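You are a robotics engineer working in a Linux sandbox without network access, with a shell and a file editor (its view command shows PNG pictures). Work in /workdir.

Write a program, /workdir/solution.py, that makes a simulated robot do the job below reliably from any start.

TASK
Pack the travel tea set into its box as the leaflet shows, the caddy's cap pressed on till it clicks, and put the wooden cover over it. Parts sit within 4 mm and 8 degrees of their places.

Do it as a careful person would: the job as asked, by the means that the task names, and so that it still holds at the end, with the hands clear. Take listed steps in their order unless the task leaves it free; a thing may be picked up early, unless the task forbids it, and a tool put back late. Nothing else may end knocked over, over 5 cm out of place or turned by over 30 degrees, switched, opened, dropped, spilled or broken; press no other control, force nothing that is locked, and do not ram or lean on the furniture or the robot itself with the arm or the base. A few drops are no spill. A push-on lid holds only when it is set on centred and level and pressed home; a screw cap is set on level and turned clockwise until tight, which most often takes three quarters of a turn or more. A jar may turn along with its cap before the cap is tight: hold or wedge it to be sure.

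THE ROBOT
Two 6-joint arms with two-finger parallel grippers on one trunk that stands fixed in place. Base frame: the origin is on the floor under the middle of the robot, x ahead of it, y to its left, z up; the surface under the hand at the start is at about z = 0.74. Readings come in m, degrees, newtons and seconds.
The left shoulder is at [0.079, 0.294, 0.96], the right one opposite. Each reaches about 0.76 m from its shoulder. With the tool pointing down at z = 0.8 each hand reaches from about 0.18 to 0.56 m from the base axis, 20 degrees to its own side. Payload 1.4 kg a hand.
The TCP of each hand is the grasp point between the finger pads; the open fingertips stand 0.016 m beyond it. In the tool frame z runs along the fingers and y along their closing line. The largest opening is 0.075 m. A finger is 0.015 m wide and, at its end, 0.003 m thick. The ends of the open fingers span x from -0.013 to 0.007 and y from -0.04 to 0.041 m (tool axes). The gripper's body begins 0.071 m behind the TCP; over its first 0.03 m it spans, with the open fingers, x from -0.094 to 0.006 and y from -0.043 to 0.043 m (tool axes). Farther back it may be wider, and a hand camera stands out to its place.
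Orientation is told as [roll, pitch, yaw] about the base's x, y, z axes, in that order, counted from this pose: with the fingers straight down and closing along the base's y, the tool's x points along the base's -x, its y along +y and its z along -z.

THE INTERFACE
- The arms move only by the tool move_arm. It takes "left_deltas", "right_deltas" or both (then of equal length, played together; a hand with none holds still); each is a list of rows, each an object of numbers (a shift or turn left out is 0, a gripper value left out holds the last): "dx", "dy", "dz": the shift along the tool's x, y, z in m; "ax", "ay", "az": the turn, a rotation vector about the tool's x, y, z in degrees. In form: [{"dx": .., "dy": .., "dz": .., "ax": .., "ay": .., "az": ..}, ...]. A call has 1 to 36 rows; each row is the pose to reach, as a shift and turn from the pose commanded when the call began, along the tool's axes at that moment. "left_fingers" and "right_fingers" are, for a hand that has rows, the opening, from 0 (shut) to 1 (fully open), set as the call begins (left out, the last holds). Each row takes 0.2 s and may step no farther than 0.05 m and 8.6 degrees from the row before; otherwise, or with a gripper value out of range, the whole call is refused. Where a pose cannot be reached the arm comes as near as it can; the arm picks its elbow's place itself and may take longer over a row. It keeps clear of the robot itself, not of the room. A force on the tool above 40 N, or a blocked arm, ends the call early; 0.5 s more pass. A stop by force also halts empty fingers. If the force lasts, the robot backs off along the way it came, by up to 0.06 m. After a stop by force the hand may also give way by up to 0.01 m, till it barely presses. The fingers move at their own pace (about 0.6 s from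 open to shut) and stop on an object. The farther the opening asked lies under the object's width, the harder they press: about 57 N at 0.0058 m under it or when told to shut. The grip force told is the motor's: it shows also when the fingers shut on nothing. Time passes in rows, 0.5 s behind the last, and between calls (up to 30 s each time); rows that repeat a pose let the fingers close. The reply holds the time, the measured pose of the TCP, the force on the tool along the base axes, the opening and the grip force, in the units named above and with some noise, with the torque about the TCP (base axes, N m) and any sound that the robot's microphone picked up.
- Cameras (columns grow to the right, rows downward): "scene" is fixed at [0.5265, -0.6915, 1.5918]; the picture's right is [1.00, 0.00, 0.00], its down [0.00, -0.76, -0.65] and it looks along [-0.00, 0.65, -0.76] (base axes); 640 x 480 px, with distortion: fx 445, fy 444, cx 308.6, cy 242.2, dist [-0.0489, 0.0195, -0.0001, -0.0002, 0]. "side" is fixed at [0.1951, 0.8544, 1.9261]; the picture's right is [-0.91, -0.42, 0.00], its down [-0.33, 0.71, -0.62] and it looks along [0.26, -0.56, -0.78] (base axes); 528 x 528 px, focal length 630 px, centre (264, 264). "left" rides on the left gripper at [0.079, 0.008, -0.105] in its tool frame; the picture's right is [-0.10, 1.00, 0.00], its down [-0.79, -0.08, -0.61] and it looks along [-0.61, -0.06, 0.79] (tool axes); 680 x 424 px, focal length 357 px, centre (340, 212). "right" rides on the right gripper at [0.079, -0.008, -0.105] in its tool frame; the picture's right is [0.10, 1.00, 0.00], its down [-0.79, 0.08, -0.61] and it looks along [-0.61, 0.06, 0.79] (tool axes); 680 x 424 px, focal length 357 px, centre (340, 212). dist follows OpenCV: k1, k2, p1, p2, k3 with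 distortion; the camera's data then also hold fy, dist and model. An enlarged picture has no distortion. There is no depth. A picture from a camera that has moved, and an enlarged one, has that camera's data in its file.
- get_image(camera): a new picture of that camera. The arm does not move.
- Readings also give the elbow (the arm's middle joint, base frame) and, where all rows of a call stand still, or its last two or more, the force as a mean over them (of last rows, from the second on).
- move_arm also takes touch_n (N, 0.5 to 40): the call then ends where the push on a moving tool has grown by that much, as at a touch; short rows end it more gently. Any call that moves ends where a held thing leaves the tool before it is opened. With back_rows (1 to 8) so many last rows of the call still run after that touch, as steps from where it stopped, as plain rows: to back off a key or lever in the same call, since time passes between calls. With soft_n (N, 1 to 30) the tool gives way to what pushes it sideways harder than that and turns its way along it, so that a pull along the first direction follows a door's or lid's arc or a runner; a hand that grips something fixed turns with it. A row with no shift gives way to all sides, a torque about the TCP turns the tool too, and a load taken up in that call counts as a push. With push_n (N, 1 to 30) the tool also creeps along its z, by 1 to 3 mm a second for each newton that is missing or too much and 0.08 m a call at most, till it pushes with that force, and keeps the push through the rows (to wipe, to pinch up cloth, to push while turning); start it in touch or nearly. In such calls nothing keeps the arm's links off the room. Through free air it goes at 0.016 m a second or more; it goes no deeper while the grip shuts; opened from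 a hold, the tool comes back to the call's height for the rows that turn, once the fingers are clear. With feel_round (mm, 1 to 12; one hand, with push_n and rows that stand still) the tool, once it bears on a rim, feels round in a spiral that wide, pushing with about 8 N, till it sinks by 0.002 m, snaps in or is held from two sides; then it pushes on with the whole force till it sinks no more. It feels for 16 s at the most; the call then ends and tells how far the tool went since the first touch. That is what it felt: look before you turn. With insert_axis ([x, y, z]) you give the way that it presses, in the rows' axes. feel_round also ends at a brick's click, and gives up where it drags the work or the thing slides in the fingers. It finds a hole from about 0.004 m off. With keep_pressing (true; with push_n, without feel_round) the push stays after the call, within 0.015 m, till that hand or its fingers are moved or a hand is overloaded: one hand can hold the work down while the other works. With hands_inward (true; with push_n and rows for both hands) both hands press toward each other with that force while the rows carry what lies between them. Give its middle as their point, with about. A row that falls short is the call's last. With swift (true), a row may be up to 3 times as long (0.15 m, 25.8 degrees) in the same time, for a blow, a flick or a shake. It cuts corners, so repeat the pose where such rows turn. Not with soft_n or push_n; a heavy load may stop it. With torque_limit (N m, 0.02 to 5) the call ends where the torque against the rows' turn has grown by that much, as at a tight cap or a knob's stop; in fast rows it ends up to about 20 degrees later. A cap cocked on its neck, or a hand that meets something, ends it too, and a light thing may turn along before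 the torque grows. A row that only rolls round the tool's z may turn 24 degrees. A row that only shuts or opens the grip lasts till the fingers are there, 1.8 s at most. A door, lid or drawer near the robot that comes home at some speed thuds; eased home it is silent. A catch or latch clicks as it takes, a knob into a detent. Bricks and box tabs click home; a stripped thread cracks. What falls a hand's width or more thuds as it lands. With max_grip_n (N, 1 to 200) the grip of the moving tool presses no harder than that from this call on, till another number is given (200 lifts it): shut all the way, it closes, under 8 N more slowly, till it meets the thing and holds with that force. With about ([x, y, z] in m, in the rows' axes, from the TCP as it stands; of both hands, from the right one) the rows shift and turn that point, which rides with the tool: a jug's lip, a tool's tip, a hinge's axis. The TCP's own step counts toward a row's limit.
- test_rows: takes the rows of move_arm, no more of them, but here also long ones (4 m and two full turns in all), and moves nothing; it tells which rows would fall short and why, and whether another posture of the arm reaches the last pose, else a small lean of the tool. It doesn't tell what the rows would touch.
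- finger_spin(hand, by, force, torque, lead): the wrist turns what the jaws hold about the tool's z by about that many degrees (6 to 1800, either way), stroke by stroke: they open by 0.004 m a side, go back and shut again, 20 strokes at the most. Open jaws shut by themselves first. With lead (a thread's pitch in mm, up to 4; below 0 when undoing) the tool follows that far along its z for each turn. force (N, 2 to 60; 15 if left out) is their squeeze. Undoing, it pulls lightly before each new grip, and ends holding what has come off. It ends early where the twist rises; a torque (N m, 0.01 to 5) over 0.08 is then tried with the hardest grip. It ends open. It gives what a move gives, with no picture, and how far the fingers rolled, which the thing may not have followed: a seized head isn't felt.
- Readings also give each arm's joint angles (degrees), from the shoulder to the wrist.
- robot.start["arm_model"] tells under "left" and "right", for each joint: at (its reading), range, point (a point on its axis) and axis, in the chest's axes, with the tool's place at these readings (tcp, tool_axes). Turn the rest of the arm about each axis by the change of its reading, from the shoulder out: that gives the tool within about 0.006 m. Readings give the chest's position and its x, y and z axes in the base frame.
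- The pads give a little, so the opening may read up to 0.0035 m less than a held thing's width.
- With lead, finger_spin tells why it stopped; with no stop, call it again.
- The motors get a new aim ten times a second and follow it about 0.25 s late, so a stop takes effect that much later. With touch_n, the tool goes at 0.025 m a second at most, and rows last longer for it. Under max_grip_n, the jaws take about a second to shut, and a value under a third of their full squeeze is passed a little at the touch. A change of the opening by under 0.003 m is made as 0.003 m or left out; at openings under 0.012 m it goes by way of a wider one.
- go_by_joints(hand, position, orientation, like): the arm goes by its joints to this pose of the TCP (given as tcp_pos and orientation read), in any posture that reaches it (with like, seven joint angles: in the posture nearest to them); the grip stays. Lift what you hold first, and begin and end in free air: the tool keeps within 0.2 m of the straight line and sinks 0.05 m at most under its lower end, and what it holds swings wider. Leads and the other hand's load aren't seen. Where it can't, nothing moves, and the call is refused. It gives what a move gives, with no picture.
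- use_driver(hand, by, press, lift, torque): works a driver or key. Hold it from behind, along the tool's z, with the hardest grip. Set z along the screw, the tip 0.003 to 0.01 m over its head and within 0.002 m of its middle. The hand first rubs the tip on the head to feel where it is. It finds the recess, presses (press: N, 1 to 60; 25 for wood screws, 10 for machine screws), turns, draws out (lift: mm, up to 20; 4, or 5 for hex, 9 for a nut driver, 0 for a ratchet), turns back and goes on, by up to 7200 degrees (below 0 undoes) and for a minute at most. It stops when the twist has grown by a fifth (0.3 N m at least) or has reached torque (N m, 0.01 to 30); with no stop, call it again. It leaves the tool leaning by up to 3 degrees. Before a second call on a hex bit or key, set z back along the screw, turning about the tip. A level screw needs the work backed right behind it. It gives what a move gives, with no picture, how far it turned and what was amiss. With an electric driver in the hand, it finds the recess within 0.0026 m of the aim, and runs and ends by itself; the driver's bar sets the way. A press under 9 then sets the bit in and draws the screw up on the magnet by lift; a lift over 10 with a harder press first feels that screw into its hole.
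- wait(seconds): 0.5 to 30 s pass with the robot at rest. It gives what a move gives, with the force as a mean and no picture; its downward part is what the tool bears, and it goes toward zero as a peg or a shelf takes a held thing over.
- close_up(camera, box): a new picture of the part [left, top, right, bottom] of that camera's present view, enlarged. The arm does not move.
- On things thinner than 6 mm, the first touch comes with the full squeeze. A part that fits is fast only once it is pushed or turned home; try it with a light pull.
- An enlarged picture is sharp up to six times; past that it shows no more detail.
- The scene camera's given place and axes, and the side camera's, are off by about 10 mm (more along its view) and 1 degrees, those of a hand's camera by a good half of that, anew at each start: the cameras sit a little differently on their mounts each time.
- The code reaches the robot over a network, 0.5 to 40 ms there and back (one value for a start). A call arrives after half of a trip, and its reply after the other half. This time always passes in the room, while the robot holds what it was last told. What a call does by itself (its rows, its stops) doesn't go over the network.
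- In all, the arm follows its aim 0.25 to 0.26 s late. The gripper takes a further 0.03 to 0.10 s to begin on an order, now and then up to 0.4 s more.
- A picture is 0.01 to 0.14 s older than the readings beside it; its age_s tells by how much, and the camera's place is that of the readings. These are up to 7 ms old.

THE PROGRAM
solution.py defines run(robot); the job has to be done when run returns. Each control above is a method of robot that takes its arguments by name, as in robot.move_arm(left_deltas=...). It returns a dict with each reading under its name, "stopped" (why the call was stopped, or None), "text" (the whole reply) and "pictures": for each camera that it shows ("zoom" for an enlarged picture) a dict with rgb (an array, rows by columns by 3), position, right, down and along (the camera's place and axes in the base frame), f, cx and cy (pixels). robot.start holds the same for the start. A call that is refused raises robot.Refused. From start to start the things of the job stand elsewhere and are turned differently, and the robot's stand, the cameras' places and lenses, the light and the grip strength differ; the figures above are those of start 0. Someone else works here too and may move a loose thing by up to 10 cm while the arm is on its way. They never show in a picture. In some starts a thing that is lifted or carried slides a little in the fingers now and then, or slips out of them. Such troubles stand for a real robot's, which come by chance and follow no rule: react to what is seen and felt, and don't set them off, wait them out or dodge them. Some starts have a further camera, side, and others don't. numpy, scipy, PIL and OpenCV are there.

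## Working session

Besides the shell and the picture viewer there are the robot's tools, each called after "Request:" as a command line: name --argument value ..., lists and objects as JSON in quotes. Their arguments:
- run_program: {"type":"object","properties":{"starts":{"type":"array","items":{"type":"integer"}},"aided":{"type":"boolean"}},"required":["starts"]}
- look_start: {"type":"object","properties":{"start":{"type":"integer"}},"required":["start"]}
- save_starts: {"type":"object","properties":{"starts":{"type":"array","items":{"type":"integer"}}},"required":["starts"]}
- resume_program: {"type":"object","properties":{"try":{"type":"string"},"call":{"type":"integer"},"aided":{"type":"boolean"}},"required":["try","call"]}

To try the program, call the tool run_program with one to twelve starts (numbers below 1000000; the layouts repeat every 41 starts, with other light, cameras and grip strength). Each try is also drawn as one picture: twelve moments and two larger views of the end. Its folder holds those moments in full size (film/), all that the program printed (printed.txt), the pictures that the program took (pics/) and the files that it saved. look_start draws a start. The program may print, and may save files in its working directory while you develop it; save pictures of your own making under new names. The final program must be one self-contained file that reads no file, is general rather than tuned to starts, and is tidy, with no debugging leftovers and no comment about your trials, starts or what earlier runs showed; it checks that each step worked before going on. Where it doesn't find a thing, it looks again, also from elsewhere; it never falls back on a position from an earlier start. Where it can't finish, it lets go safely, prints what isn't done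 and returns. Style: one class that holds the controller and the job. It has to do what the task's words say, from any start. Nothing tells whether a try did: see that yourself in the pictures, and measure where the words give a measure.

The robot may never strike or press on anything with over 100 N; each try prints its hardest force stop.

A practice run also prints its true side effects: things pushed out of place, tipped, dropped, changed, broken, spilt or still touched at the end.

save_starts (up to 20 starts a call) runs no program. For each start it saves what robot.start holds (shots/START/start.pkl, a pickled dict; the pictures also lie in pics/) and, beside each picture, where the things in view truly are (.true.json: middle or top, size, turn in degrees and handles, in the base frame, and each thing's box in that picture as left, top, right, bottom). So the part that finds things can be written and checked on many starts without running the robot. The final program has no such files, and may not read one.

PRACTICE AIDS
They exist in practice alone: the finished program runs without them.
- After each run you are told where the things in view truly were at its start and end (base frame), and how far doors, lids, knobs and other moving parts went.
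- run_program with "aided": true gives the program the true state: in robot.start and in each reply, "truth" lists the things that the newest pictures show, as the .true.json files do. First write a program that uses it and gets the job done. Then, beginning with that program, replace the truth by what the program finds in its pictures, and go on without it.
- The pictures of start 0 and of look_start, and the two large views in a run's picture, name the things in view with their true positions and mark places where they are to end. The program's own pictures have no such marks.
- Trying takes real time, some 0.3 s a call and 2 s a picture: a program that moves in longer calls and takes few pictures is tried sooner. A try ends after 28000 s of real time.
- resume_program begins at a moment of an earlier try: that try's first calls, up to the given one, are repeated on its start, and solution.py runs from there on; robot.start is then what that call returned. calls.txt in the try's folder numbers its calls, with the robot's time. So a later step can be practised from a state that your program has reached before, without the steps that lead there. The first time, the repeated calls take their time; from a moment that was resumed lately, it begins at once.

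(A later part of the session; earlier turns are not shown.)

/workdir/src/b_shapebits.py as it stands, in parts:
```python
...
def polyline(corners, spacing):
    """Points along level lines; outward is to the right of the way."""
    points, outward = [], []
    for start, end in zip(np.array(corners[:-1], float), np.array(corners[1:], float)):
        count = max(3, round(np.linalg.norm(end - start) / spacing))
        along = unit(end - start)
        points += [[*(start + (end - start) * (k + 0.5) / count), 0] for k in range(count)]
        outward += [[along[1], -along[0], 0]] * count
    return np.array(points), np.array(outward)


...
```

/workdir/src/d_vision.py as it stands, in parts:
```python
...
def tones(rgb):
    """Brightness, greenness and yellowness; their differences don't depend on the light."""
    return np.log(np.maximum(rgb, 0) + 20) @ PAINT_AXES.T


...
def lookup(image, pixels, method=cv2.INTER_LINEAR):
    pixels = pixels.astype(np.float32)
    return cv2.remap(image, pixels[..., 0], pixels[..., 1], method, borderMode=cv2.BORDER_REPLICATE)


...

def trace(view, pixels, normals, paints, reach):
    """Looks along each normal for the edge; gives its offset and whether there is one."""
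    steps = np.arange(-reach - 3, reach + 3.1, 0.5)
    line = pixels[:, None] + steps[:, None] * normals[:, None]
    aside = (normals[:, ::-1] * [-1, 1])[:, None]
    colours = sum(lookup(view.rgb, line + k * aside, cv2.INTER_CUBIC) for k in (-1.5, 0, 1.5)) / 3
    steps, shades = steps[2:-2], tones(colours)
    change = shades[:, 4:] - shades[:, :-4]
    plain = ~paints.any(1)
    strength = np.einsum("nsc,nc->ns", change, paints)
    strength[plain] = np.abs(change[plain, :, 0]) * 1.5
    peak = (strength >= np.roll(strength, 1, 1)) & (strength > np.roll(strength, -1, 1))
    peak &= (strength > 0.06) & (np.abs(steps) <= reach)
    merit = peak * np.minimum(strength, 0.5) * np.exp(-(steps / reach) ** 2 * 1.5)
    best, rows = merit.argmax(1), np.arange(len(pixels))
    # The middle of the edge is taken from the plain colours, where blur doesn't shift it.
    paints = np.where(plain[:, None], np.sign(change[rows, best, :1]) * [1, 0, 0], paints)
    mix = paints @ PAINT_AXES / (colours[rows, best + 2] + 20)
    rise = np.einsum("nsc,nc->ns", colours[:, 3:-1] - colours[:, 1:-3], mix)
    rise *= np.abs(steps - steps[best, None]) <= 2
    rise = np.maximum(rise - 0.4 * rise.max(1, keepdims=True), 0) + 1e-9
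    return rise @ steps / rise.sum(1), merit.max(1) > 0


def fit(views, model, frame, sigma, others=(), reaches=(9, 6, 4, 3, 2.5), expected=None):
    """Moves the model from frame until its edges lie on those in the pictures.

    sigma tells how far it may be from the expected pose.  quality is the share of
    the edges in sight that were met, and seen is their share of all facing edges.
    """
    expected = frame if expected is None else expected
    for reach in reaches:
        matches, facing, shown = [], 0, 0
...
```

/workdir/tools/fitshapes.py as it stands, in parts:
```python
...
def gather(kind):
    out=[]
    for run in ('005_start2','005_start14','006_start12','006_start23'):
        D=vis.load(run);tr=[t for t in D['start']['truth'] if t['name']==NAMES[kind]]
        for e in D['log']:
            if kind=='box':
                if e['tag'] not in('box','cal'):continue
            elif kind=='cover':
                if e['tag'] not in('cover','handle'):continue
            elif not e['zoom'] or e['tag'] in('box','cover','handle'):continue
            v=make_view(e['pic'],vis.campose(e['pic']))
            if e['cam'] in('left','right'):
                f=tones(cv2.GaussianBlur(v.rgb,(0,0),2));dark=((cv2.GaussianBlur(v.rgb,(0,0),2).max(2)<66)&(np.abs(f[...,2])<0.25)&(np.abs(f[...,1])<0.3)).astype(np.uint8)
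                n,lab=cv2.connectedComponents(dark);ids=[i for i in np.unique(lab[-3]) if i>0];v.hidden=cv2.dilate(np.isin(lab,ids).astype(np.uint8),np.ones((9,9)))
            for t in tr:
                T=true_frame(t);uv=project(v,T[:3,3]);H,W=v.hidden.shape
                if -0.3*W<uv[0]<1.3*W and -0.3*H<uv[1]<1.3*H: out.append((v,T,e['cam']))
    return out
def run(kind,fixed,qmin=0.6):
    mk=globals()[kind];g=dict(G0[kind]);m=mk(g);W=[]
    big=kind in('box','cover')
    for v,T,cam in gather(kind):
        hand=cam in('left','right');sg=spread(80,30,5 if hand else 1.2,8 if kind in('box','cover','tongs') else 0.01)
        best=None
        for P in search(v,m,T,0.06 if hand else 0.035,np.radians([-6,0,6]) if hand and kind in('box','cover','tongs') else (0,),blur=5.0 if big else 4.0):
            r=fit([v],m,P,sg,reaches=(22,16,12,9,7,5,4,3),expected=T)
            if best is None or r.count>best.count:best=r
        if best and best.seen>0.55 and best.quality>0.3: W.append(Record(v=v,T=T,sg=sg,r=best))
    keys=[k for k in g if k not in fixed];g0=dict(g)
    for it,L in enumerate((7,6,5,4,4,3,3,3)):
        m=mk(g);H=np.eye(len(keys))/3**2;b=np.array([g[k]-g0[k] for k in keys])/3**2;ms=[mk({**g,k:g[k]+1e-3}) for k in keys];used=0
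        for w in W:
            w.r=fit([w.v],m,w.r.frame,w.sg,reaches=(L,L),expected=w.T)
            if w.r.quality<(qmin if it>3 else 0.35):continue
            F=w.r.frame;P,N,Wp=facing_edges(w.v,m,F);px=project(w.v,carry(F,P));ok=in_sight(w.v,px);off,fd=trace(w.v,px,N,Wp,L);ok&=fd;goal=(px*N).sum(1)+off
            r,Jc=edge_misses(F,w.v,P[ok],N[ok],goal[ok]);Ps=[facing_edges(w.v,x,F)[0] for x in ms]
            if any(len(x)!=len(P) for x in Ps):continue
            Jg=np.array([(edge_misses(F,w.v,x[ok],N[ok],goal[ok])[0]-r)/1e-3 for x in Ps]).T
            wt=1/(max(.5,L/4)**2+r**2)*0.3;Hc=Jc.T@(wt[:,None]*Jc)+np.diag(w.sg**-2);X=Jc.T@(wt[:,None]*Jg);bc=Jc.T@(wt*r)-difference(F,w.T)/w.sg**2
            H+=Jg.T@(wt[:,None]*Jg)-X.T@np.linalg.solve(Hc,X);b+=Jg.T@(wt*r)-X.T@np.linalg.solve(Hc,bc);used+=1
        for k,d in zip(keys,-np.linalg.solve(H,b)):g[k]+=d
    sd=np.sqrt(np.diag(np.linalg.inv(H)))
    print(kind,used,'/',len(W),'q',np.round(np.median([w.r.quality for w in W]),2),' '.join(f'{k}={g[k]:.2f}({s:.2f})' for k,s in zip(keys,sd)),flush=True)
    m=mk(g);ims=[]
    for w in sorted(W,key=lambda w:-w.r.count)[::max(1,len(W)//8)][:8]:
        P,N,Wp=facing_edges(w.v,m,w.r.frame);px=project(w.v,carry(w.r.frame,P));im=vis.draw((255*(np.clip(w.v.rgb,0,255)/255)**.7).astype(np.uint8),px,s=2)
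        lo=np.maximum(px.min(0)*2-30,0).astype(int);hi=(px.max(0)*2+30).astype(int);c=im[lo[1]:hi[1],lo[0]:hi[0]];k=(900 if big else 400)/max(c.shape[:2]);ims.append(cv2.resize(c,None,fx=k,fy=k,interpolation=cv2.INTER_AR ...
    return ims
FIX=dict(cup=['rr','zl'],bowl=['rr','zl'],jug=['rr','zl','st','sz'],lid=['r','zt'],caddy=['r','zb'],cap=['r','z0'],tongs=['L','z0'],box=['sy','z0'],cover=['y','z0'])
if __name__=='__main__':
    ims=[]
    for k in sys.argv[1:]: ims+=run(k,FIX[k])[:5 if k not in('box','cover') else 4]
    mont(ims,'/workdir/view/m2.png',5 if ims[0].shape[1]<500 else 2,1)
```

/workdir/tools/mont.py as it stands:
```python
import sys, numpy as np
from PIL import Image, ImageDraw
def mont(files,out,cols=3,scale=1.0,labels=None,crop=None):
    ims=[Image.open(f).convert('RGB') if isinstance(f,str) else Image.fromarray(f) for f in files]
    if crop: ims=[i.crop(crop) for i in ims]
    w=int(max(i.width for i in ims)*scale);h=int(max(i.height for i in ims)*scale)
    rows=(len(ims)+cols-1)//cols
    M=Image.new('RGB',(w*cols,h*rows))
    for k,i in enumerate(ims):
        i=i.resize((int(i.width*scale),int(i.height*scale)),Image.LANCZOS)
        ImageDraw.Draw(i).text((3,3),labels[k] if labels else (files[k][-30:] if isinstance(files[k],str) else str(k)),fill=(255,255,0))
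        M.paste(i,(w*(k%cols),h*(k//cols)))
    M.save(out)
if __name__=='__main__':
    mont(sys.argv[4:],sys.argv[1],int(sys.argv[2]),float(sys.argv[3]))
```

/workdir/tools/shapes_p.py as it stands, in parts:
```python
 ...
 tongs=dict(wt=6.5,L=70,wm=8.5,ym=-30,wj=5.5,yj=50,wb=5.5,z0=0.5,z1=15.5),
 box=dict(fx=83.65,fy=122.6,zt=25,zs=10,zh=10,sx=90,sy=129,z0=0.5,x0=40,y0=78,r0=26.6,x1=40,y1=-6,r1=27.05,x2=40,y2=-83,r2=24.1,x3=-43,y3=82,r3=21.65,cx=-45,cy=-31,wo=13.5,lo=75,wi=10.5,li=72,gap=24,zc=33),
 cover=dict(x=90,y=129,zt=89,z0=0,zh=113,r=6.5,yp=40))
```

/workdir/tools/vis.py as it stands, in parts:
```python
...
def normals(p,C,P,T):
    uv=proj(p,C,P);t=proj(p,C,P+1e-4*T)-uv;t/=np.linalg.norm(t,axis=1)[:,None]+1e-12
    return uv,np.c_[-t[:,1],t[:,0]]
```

View /workdir/view/m2.png

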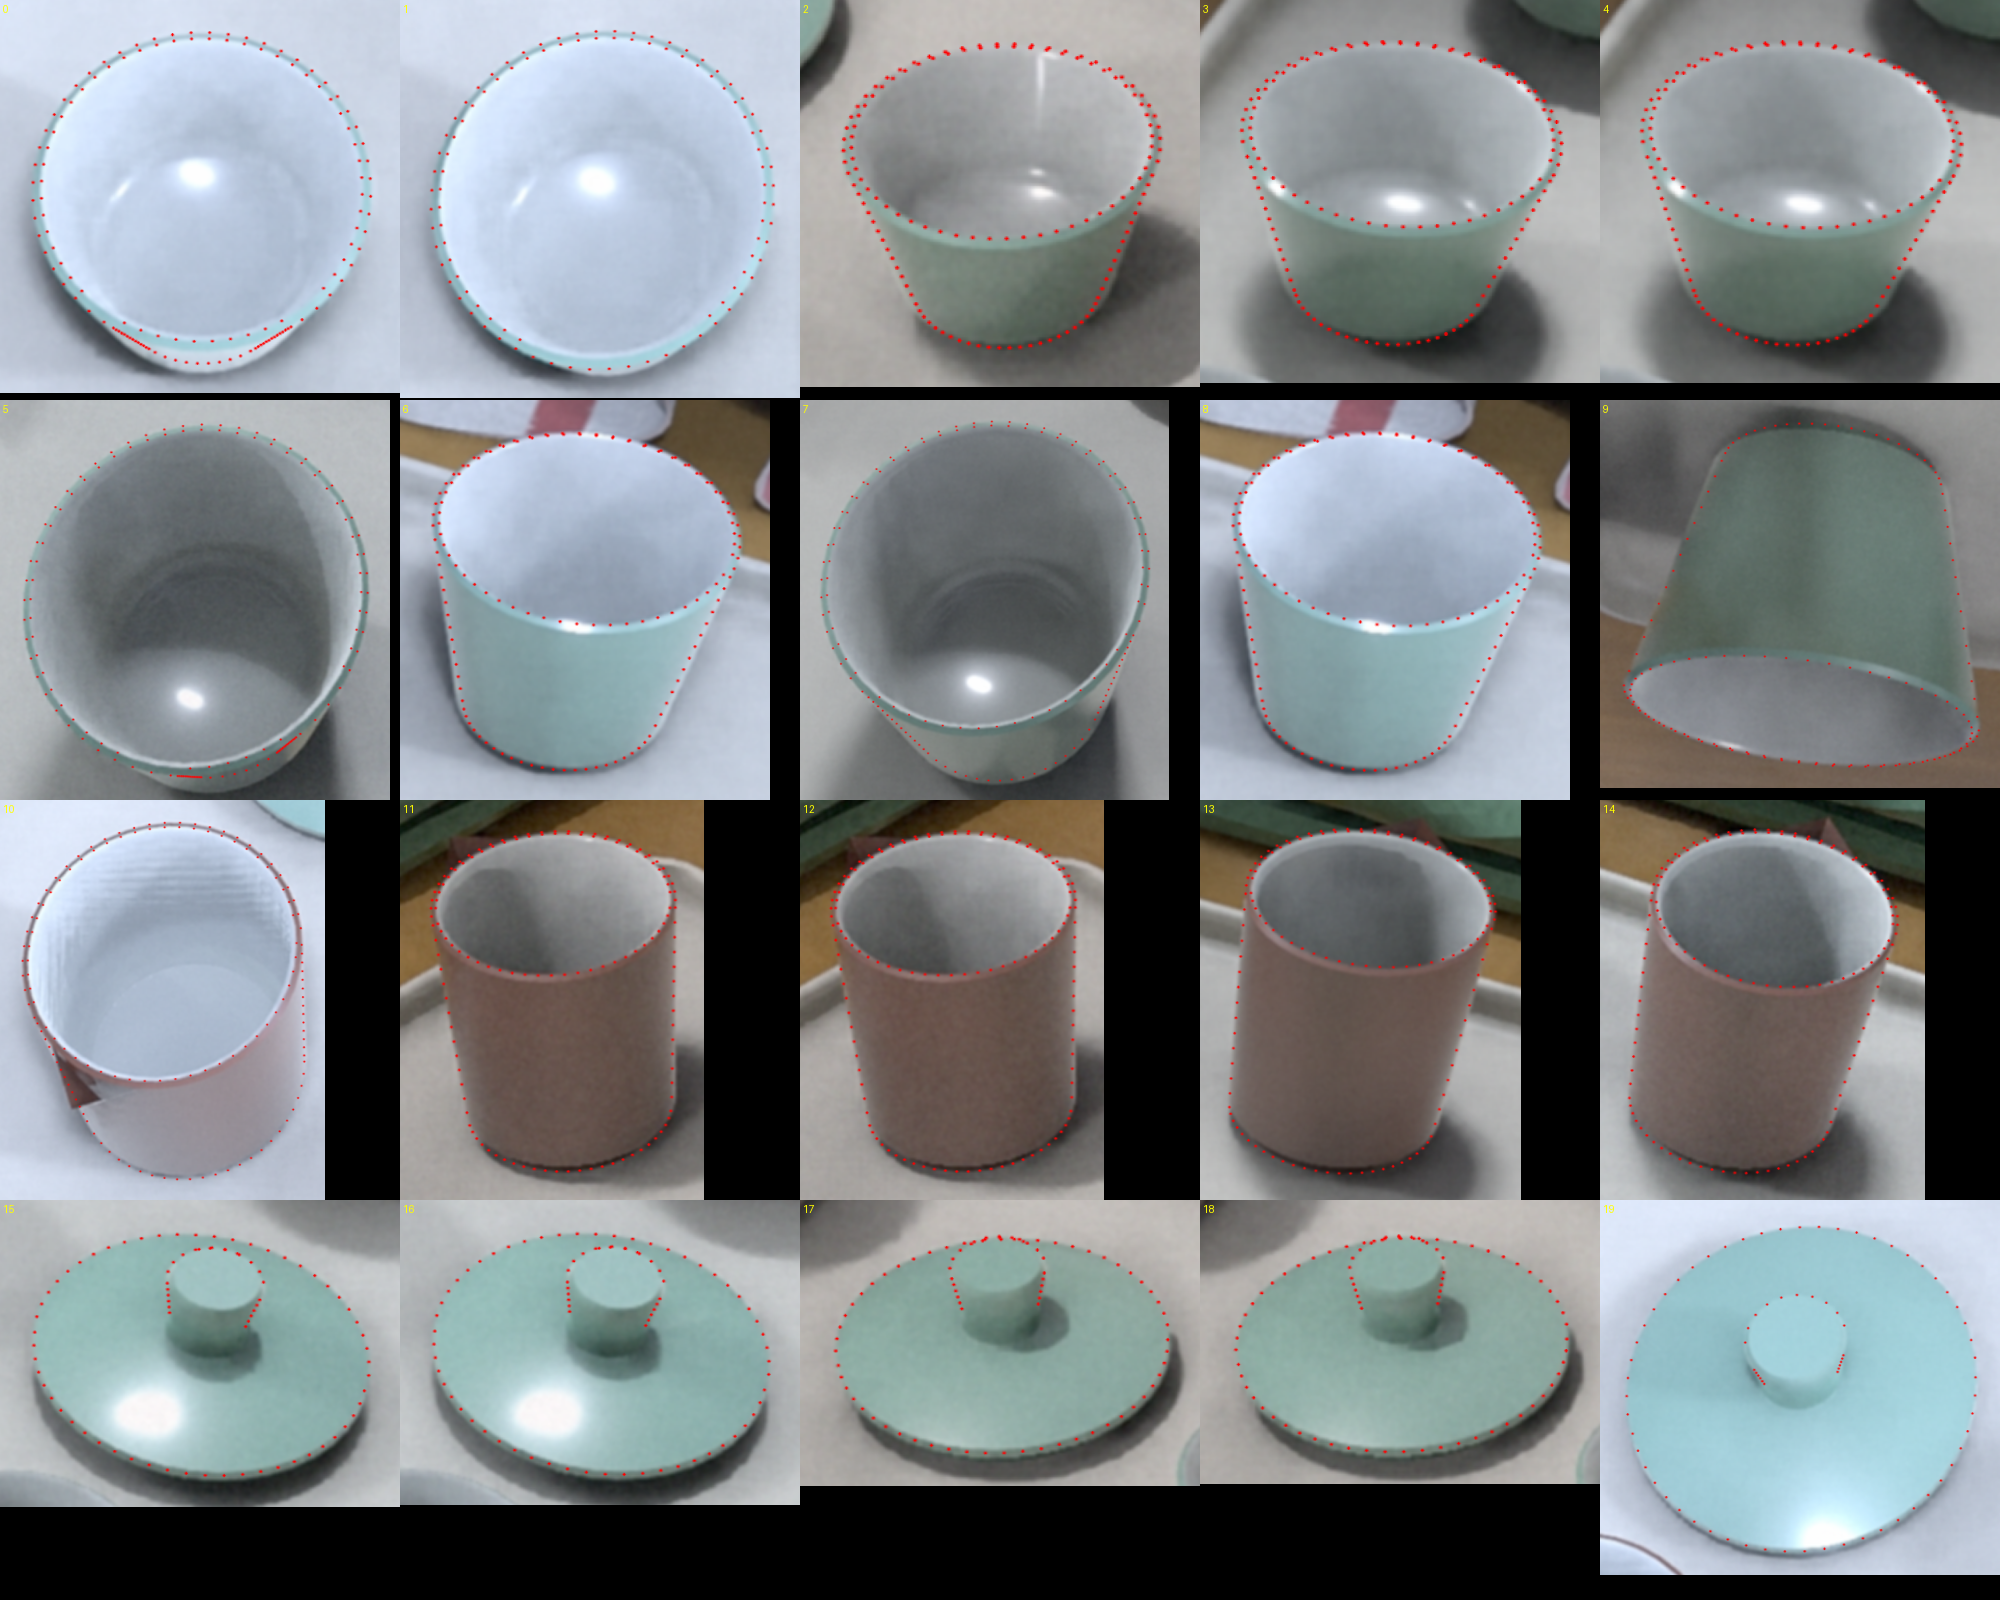

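```bash
cd /workdir && python3 - <<'E'
s=open('src/d_vision.py').read()
a=s.index('def trace(');b=s.index('def fit(')
s=s[:a]+'''def trace(view, pixels, normals, paints, reach):
    """Looks along each normal for a sharp edge with the right paint behind it."""
    steps = np.arange(-reach - 5, reach + 5.1, 0.5)
    line = pixels[:, None] + steps[:, None] * normals[:, None]
    aside = (normals[:, ::-1] * [-1, 1])[:, None]
    colours = sum(lookup(view.rgb, line + k * aside, cv2.INTER_CUBIC) for k in (-1.5, 0, 1.5)) / 3
    shades = tones(colours)
    painted = np.einsum("nsc,nc->ns", shades, paints)
    behind = np.max([np.roll(painted, -depth, 1) for depth in (3, 6, 9)], 0) - np.roll(painted, 3, 1)
    fitting = np.where(paints.any(1, keepdims=True), np.clip(behind / 0.2 - 0.15, 0, 1), 1)
    sharpness = np.linalg.norm((np.roll(shades, -2, 1) - np.roll(shades, 2, 1)) * [2, 0.8, 0.8], axis=2)
    peak = (sharpness >= np.roll(sharpness, 1, 1)) & (sharpness > np.roll(sharpness, -1, 1))
    peak &= (sharpness > 0.07) & (np.abs(steps) <= reach)
    merit = peak * fitting * np.minimum(sharpness, 0.5) * np.exp(-1.5 * (steps / reach) ** 2)
    best = merit.argmax(1)
    # The middle of the edge is taken from the plain colours, where blur doesn't shift it.
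    change = np.roll(colours, -1, 1) - np.roll(colours, 1, 1)
    rise = np.einsum("nsc,nc->ns", change, change[np.arange(len(best)), best])
    rise *= np.abs(steps - steps[best, None]) <= 1.5
    rise = np.maximum(rise - 0.4 * rise.max(1, keepdims=True), 0) + 1e-9
    return rise @ steps / rise.sum(1), merit.max(1) > 0.01


'''+s[b:]
open('src/d_vision.py','w').write(s)
s=open('tools/fitshapes.py').read()
s=s.replace("if best and best.seen>0.55 and best.quality>0.3:","if best and best.seen>0.55 and best.quality>0.3 and not any(w.v is v and np.linalg.norm(w.r.frame[:3,3]-best.frame[:3,3])<0.02 for w in W):").replace("            for t in tr:\n","            for t in tr:\n").replace("(7,6,5,4,4,3,3,3)","(8,7,6,6,5,5,4,4,3,3,3)")
open('tools/fitshapes.py','w').write(s)
E
cd tools && time python3 fitshapes.py cup bowl jug lid
```

```text
cup 35 / 36 q 0.71 zb=4.39(0.10) rb=17.10(0.06) zr=31.21(0.08) rl=23.87(0.03)
bowl 10 / 11 q 0.7 zb=4.37(0.17) rb=22.59(0.10) zr=48.88(0.16) rl=30.78(0.05)
jug 9 / 10 q 0.78 zb=2.18(0.18) rb=23.75(0.11) zr=60.86(0.29) rl=26.91(0.06)
lid 16 / 16 q 0.93 r1=33.06(0.10) z0=5.96(0.33) z1=7.89(0.26) rk=9.43(0.07) zk=27.32(0.25) rt=8.67(0.33) rn=7.50(0.10)
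real	0m41.350s
user	0m40.237s
sys	0m0.778s
```

View /workdir/view/m2.png

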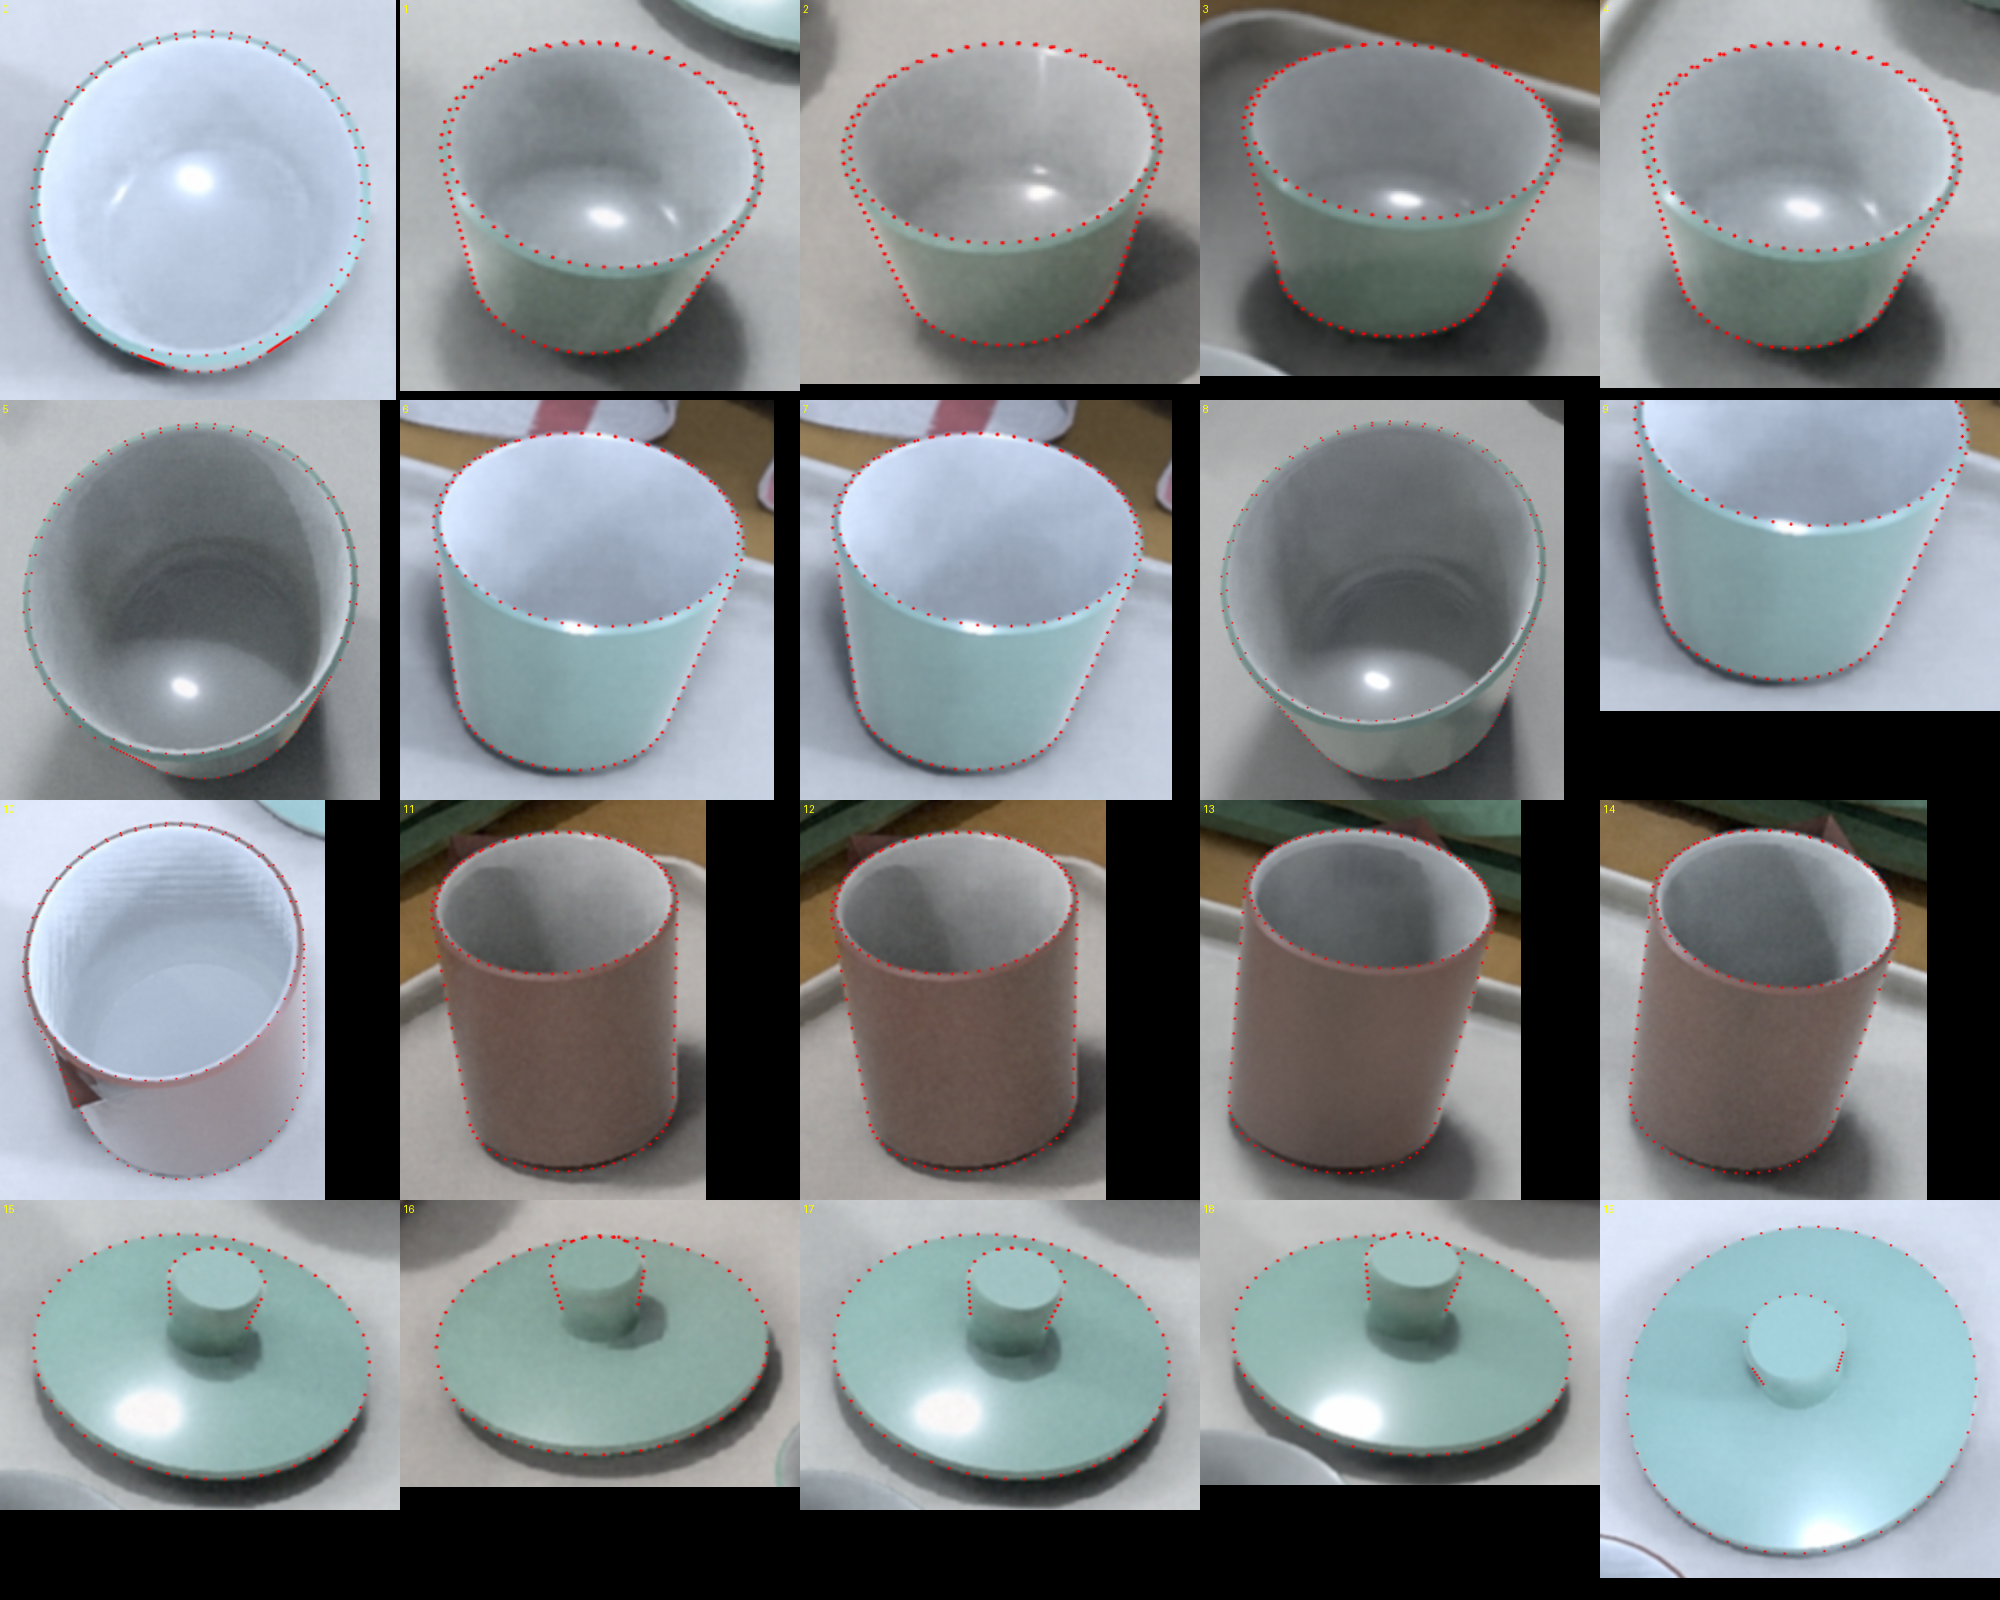

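```bash
cd /workdir/tools && (time python3 fitshapes.py caddy cap tongs; cp ../view/m2.png ../view/m.png; time python3 fitshapes.py box cover) 2>&1 | grep -v '^$'
```

```text
caddy 6 / 8 q 0.91 rb=23.01(0.12) zs=49.20(0.43) rn=20.76(0.13) rn2=20.65(0.08) zn=58.18(0.46) ri=18.68(0.10) zi=59.17(0.52)
cap 13 / 16 q 0.89 z1=14.37(0.23) rt=22.01(0.29) zt=15.61(0.20)
tongs 13 / 13 q 0.96 wt=6.42(0.14) wm=8.45(0.10) ym=-30.27(1.22) wj=5.44(0.15) yj=51.28(2.89) wb=5.05(0.11) z1=15.98(0.30)
real	0m28.032s
user	0m27.241s
sys	0m0.784s
box 2 / 108 q 0.9 fx=83.87(1.09) fy=122.53(1.59) zt=24.81(2.00) zs=10.00(3.00) zh=11.46(2.02) sx=90.00(3.00) x0=40.19(0.62) y0=77.86(1.08) r0=26.86(0.41) x1=40.42(0.55) y1=-6.44(0.47) r1=27.29(0.37) x2=40.55(0.57) y2=-83.35(1.15) r2=24.09(0.33) x3=-43.11(0.63) y3=81.69(1.10) r3=21.89(0.32) cx=-45.54(0.67) cy=-33.47(2.39) wo=13.50(3.00) lo=75.00(3.00) wi=10.09(0.45) li=69.53(2.39) gap=24.00(3.00) zc=31.61(2.68)
cover 0 / 7 q 0.66 x=90.00(3.00) zt=89.00(3.00) zh=113.00(3.00) r=6.50(3.00) yp=40.00(3.00)
real	3m15.316s
user	3m12.965s
sys	0m1.841s
```

View /workdir/view/m.png

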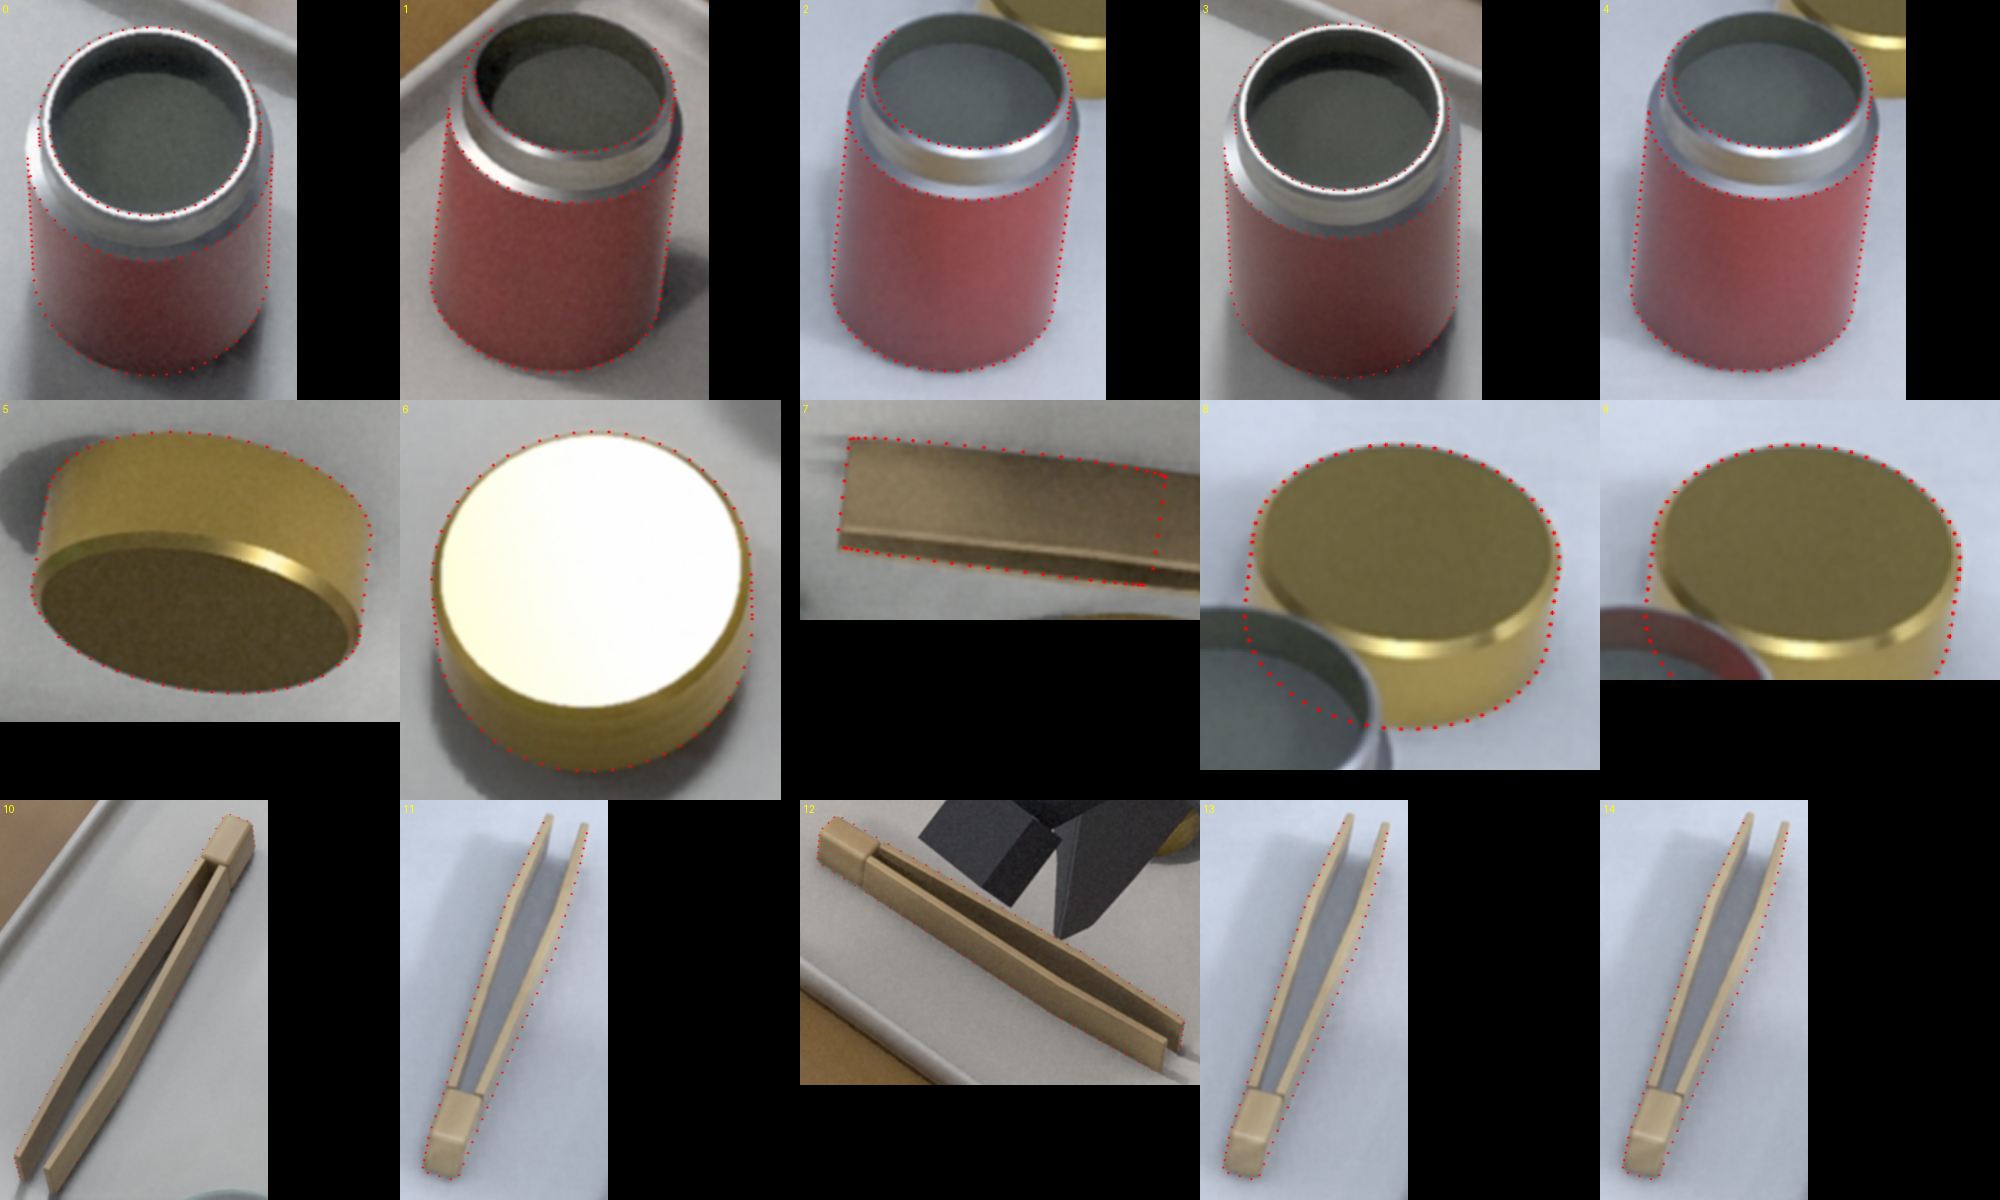

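View /workdir/view/m2.png

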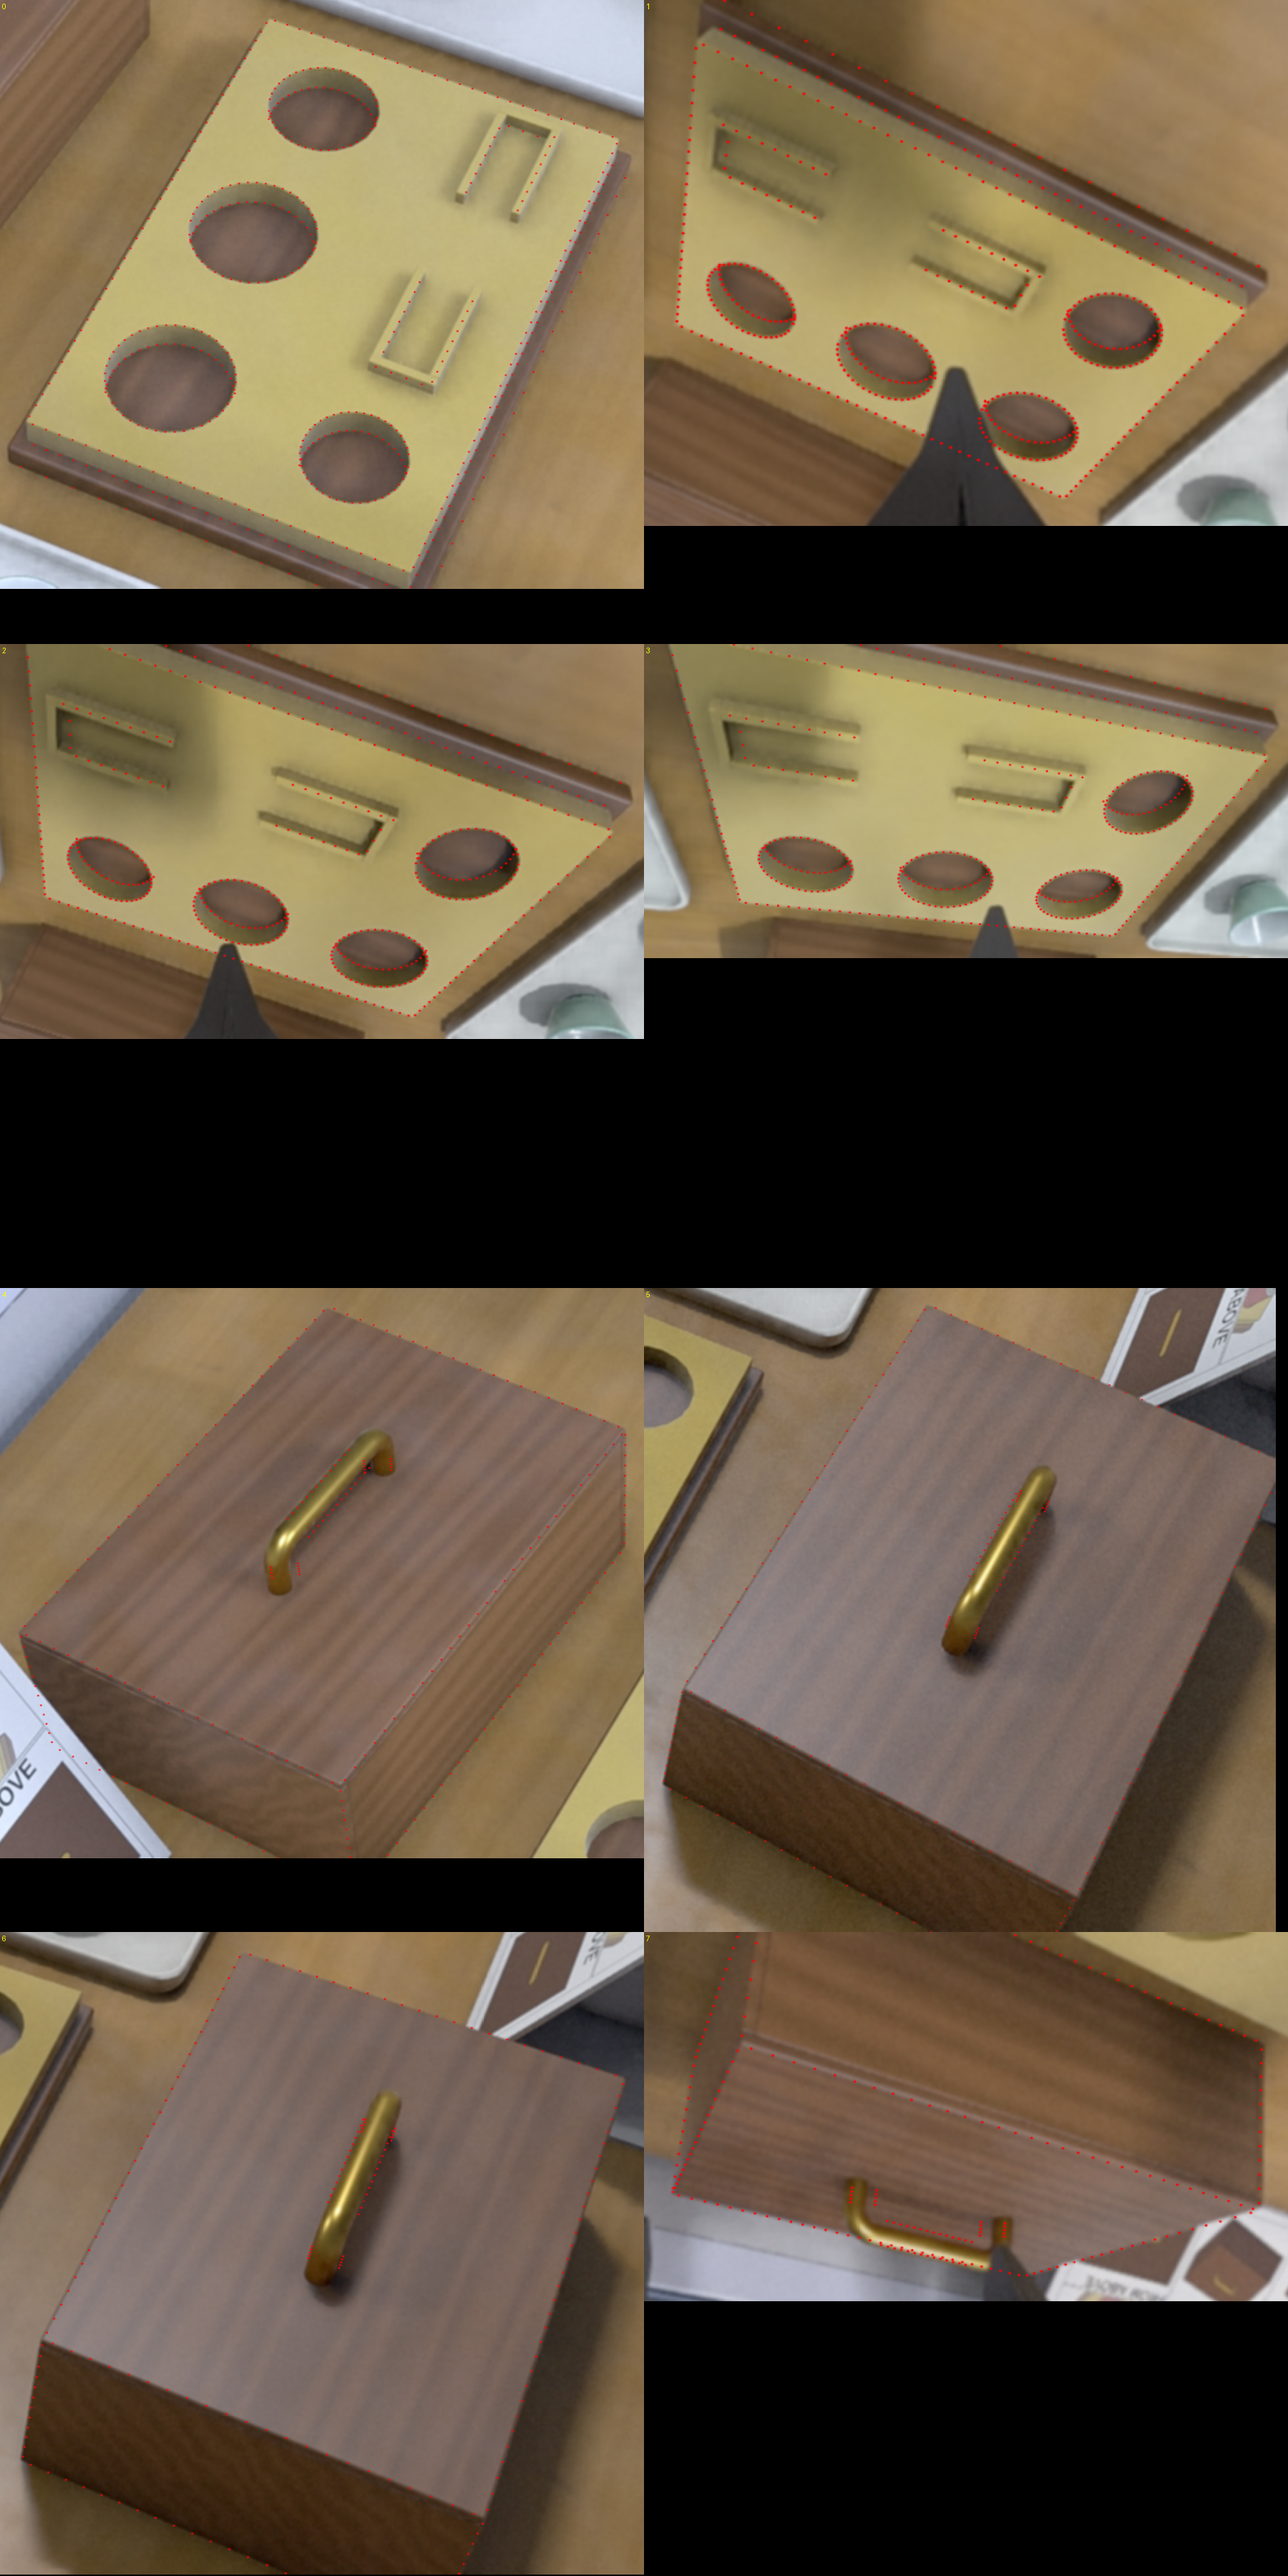

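```bash
cd /workdir/tools && python3 - <<'E'
s=open('../src/b_shapebits.py').read()
s=s.replace("max(3, round(np.linalg.norm(end - start) / spacing))","max(3, int(np.linalg.norm(end - start) / spacing + 0.37))")
open('../src/b_shapebits.py','w').write(s)
s=open('shapes_p.py').read()
s=s.replace("fx=83.65,fy=122.6,zt=25,zs=10,zh=10,","fx=83.9,fy=122.8,zt=26,zs=12,zh=12,").replace("cx=-45,cy=-31,wo=13.5,lo=75,wi=10.5,li=72,gap=24","cx=-45,cy=-32,wo=13.5,lo=75.2,wi=10.3,li=72.1,gap=24.3").replace("zh=113,r=6.5,yp=40","zh=115.5,r=5.5,yp=45")
open('shapes_p.py','w').write(s)
s=open('fitshapes.py').read()
s=s.replace("if e['tag'] not in('box','cal'):continue","if e['tag'] not in('box','cal') or (e['tag']=='cal' and '005' in run and hash(e['read']['t'])%4):continue").replace("box=['sy','z0']","box=['sy','z0','gap']").replace("1e-3","1e-5").replace("ims+=run(k,FIX[k])[:5 if k not in('box','cover') else 4]","ims+=run(k,FIX[k])[:5 if k not in('box','cover') else 2]")
open('fitshapes.py','w').write(s)
E
time python3 fitshapes.py box cover
```

```text
box 32 / 35 q 0.96 fx=83.73(0.09) fy=122.71(0.11) zt=25.49(0.21) zs=12.09(0.21) zh=12.10(0.21) sx=89.87(0.10) x0=40.10(0.07) y0=78.12(0.09) r0=26.77(0.04) x1=40.14(0.06) y1=-6.05(0.06) r1=27.28(0.04) x2=40.10(0.07) y2=-83.19(0.09) r2=24.29(0.04) x3=-43.12(0.07) y3=82.08(0.09) r3=21.84(0.03) cx=-44.23(0.08) cy=-34.25(0.11) wo=12.51(0.09) lo=74.73(0.16) wi=8.54(0.10) li=70.81(0.18) zc=32.48(0.24)
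cover 4 / 6 q 0.9 x=89.39(0.14) zt=86.66(0.34) zh=113.11(0.43) r=5.76(0.07) yp=45.13(0.26)
real	1m7.683s
user	1m7.295s
sys	0m0.518s
```

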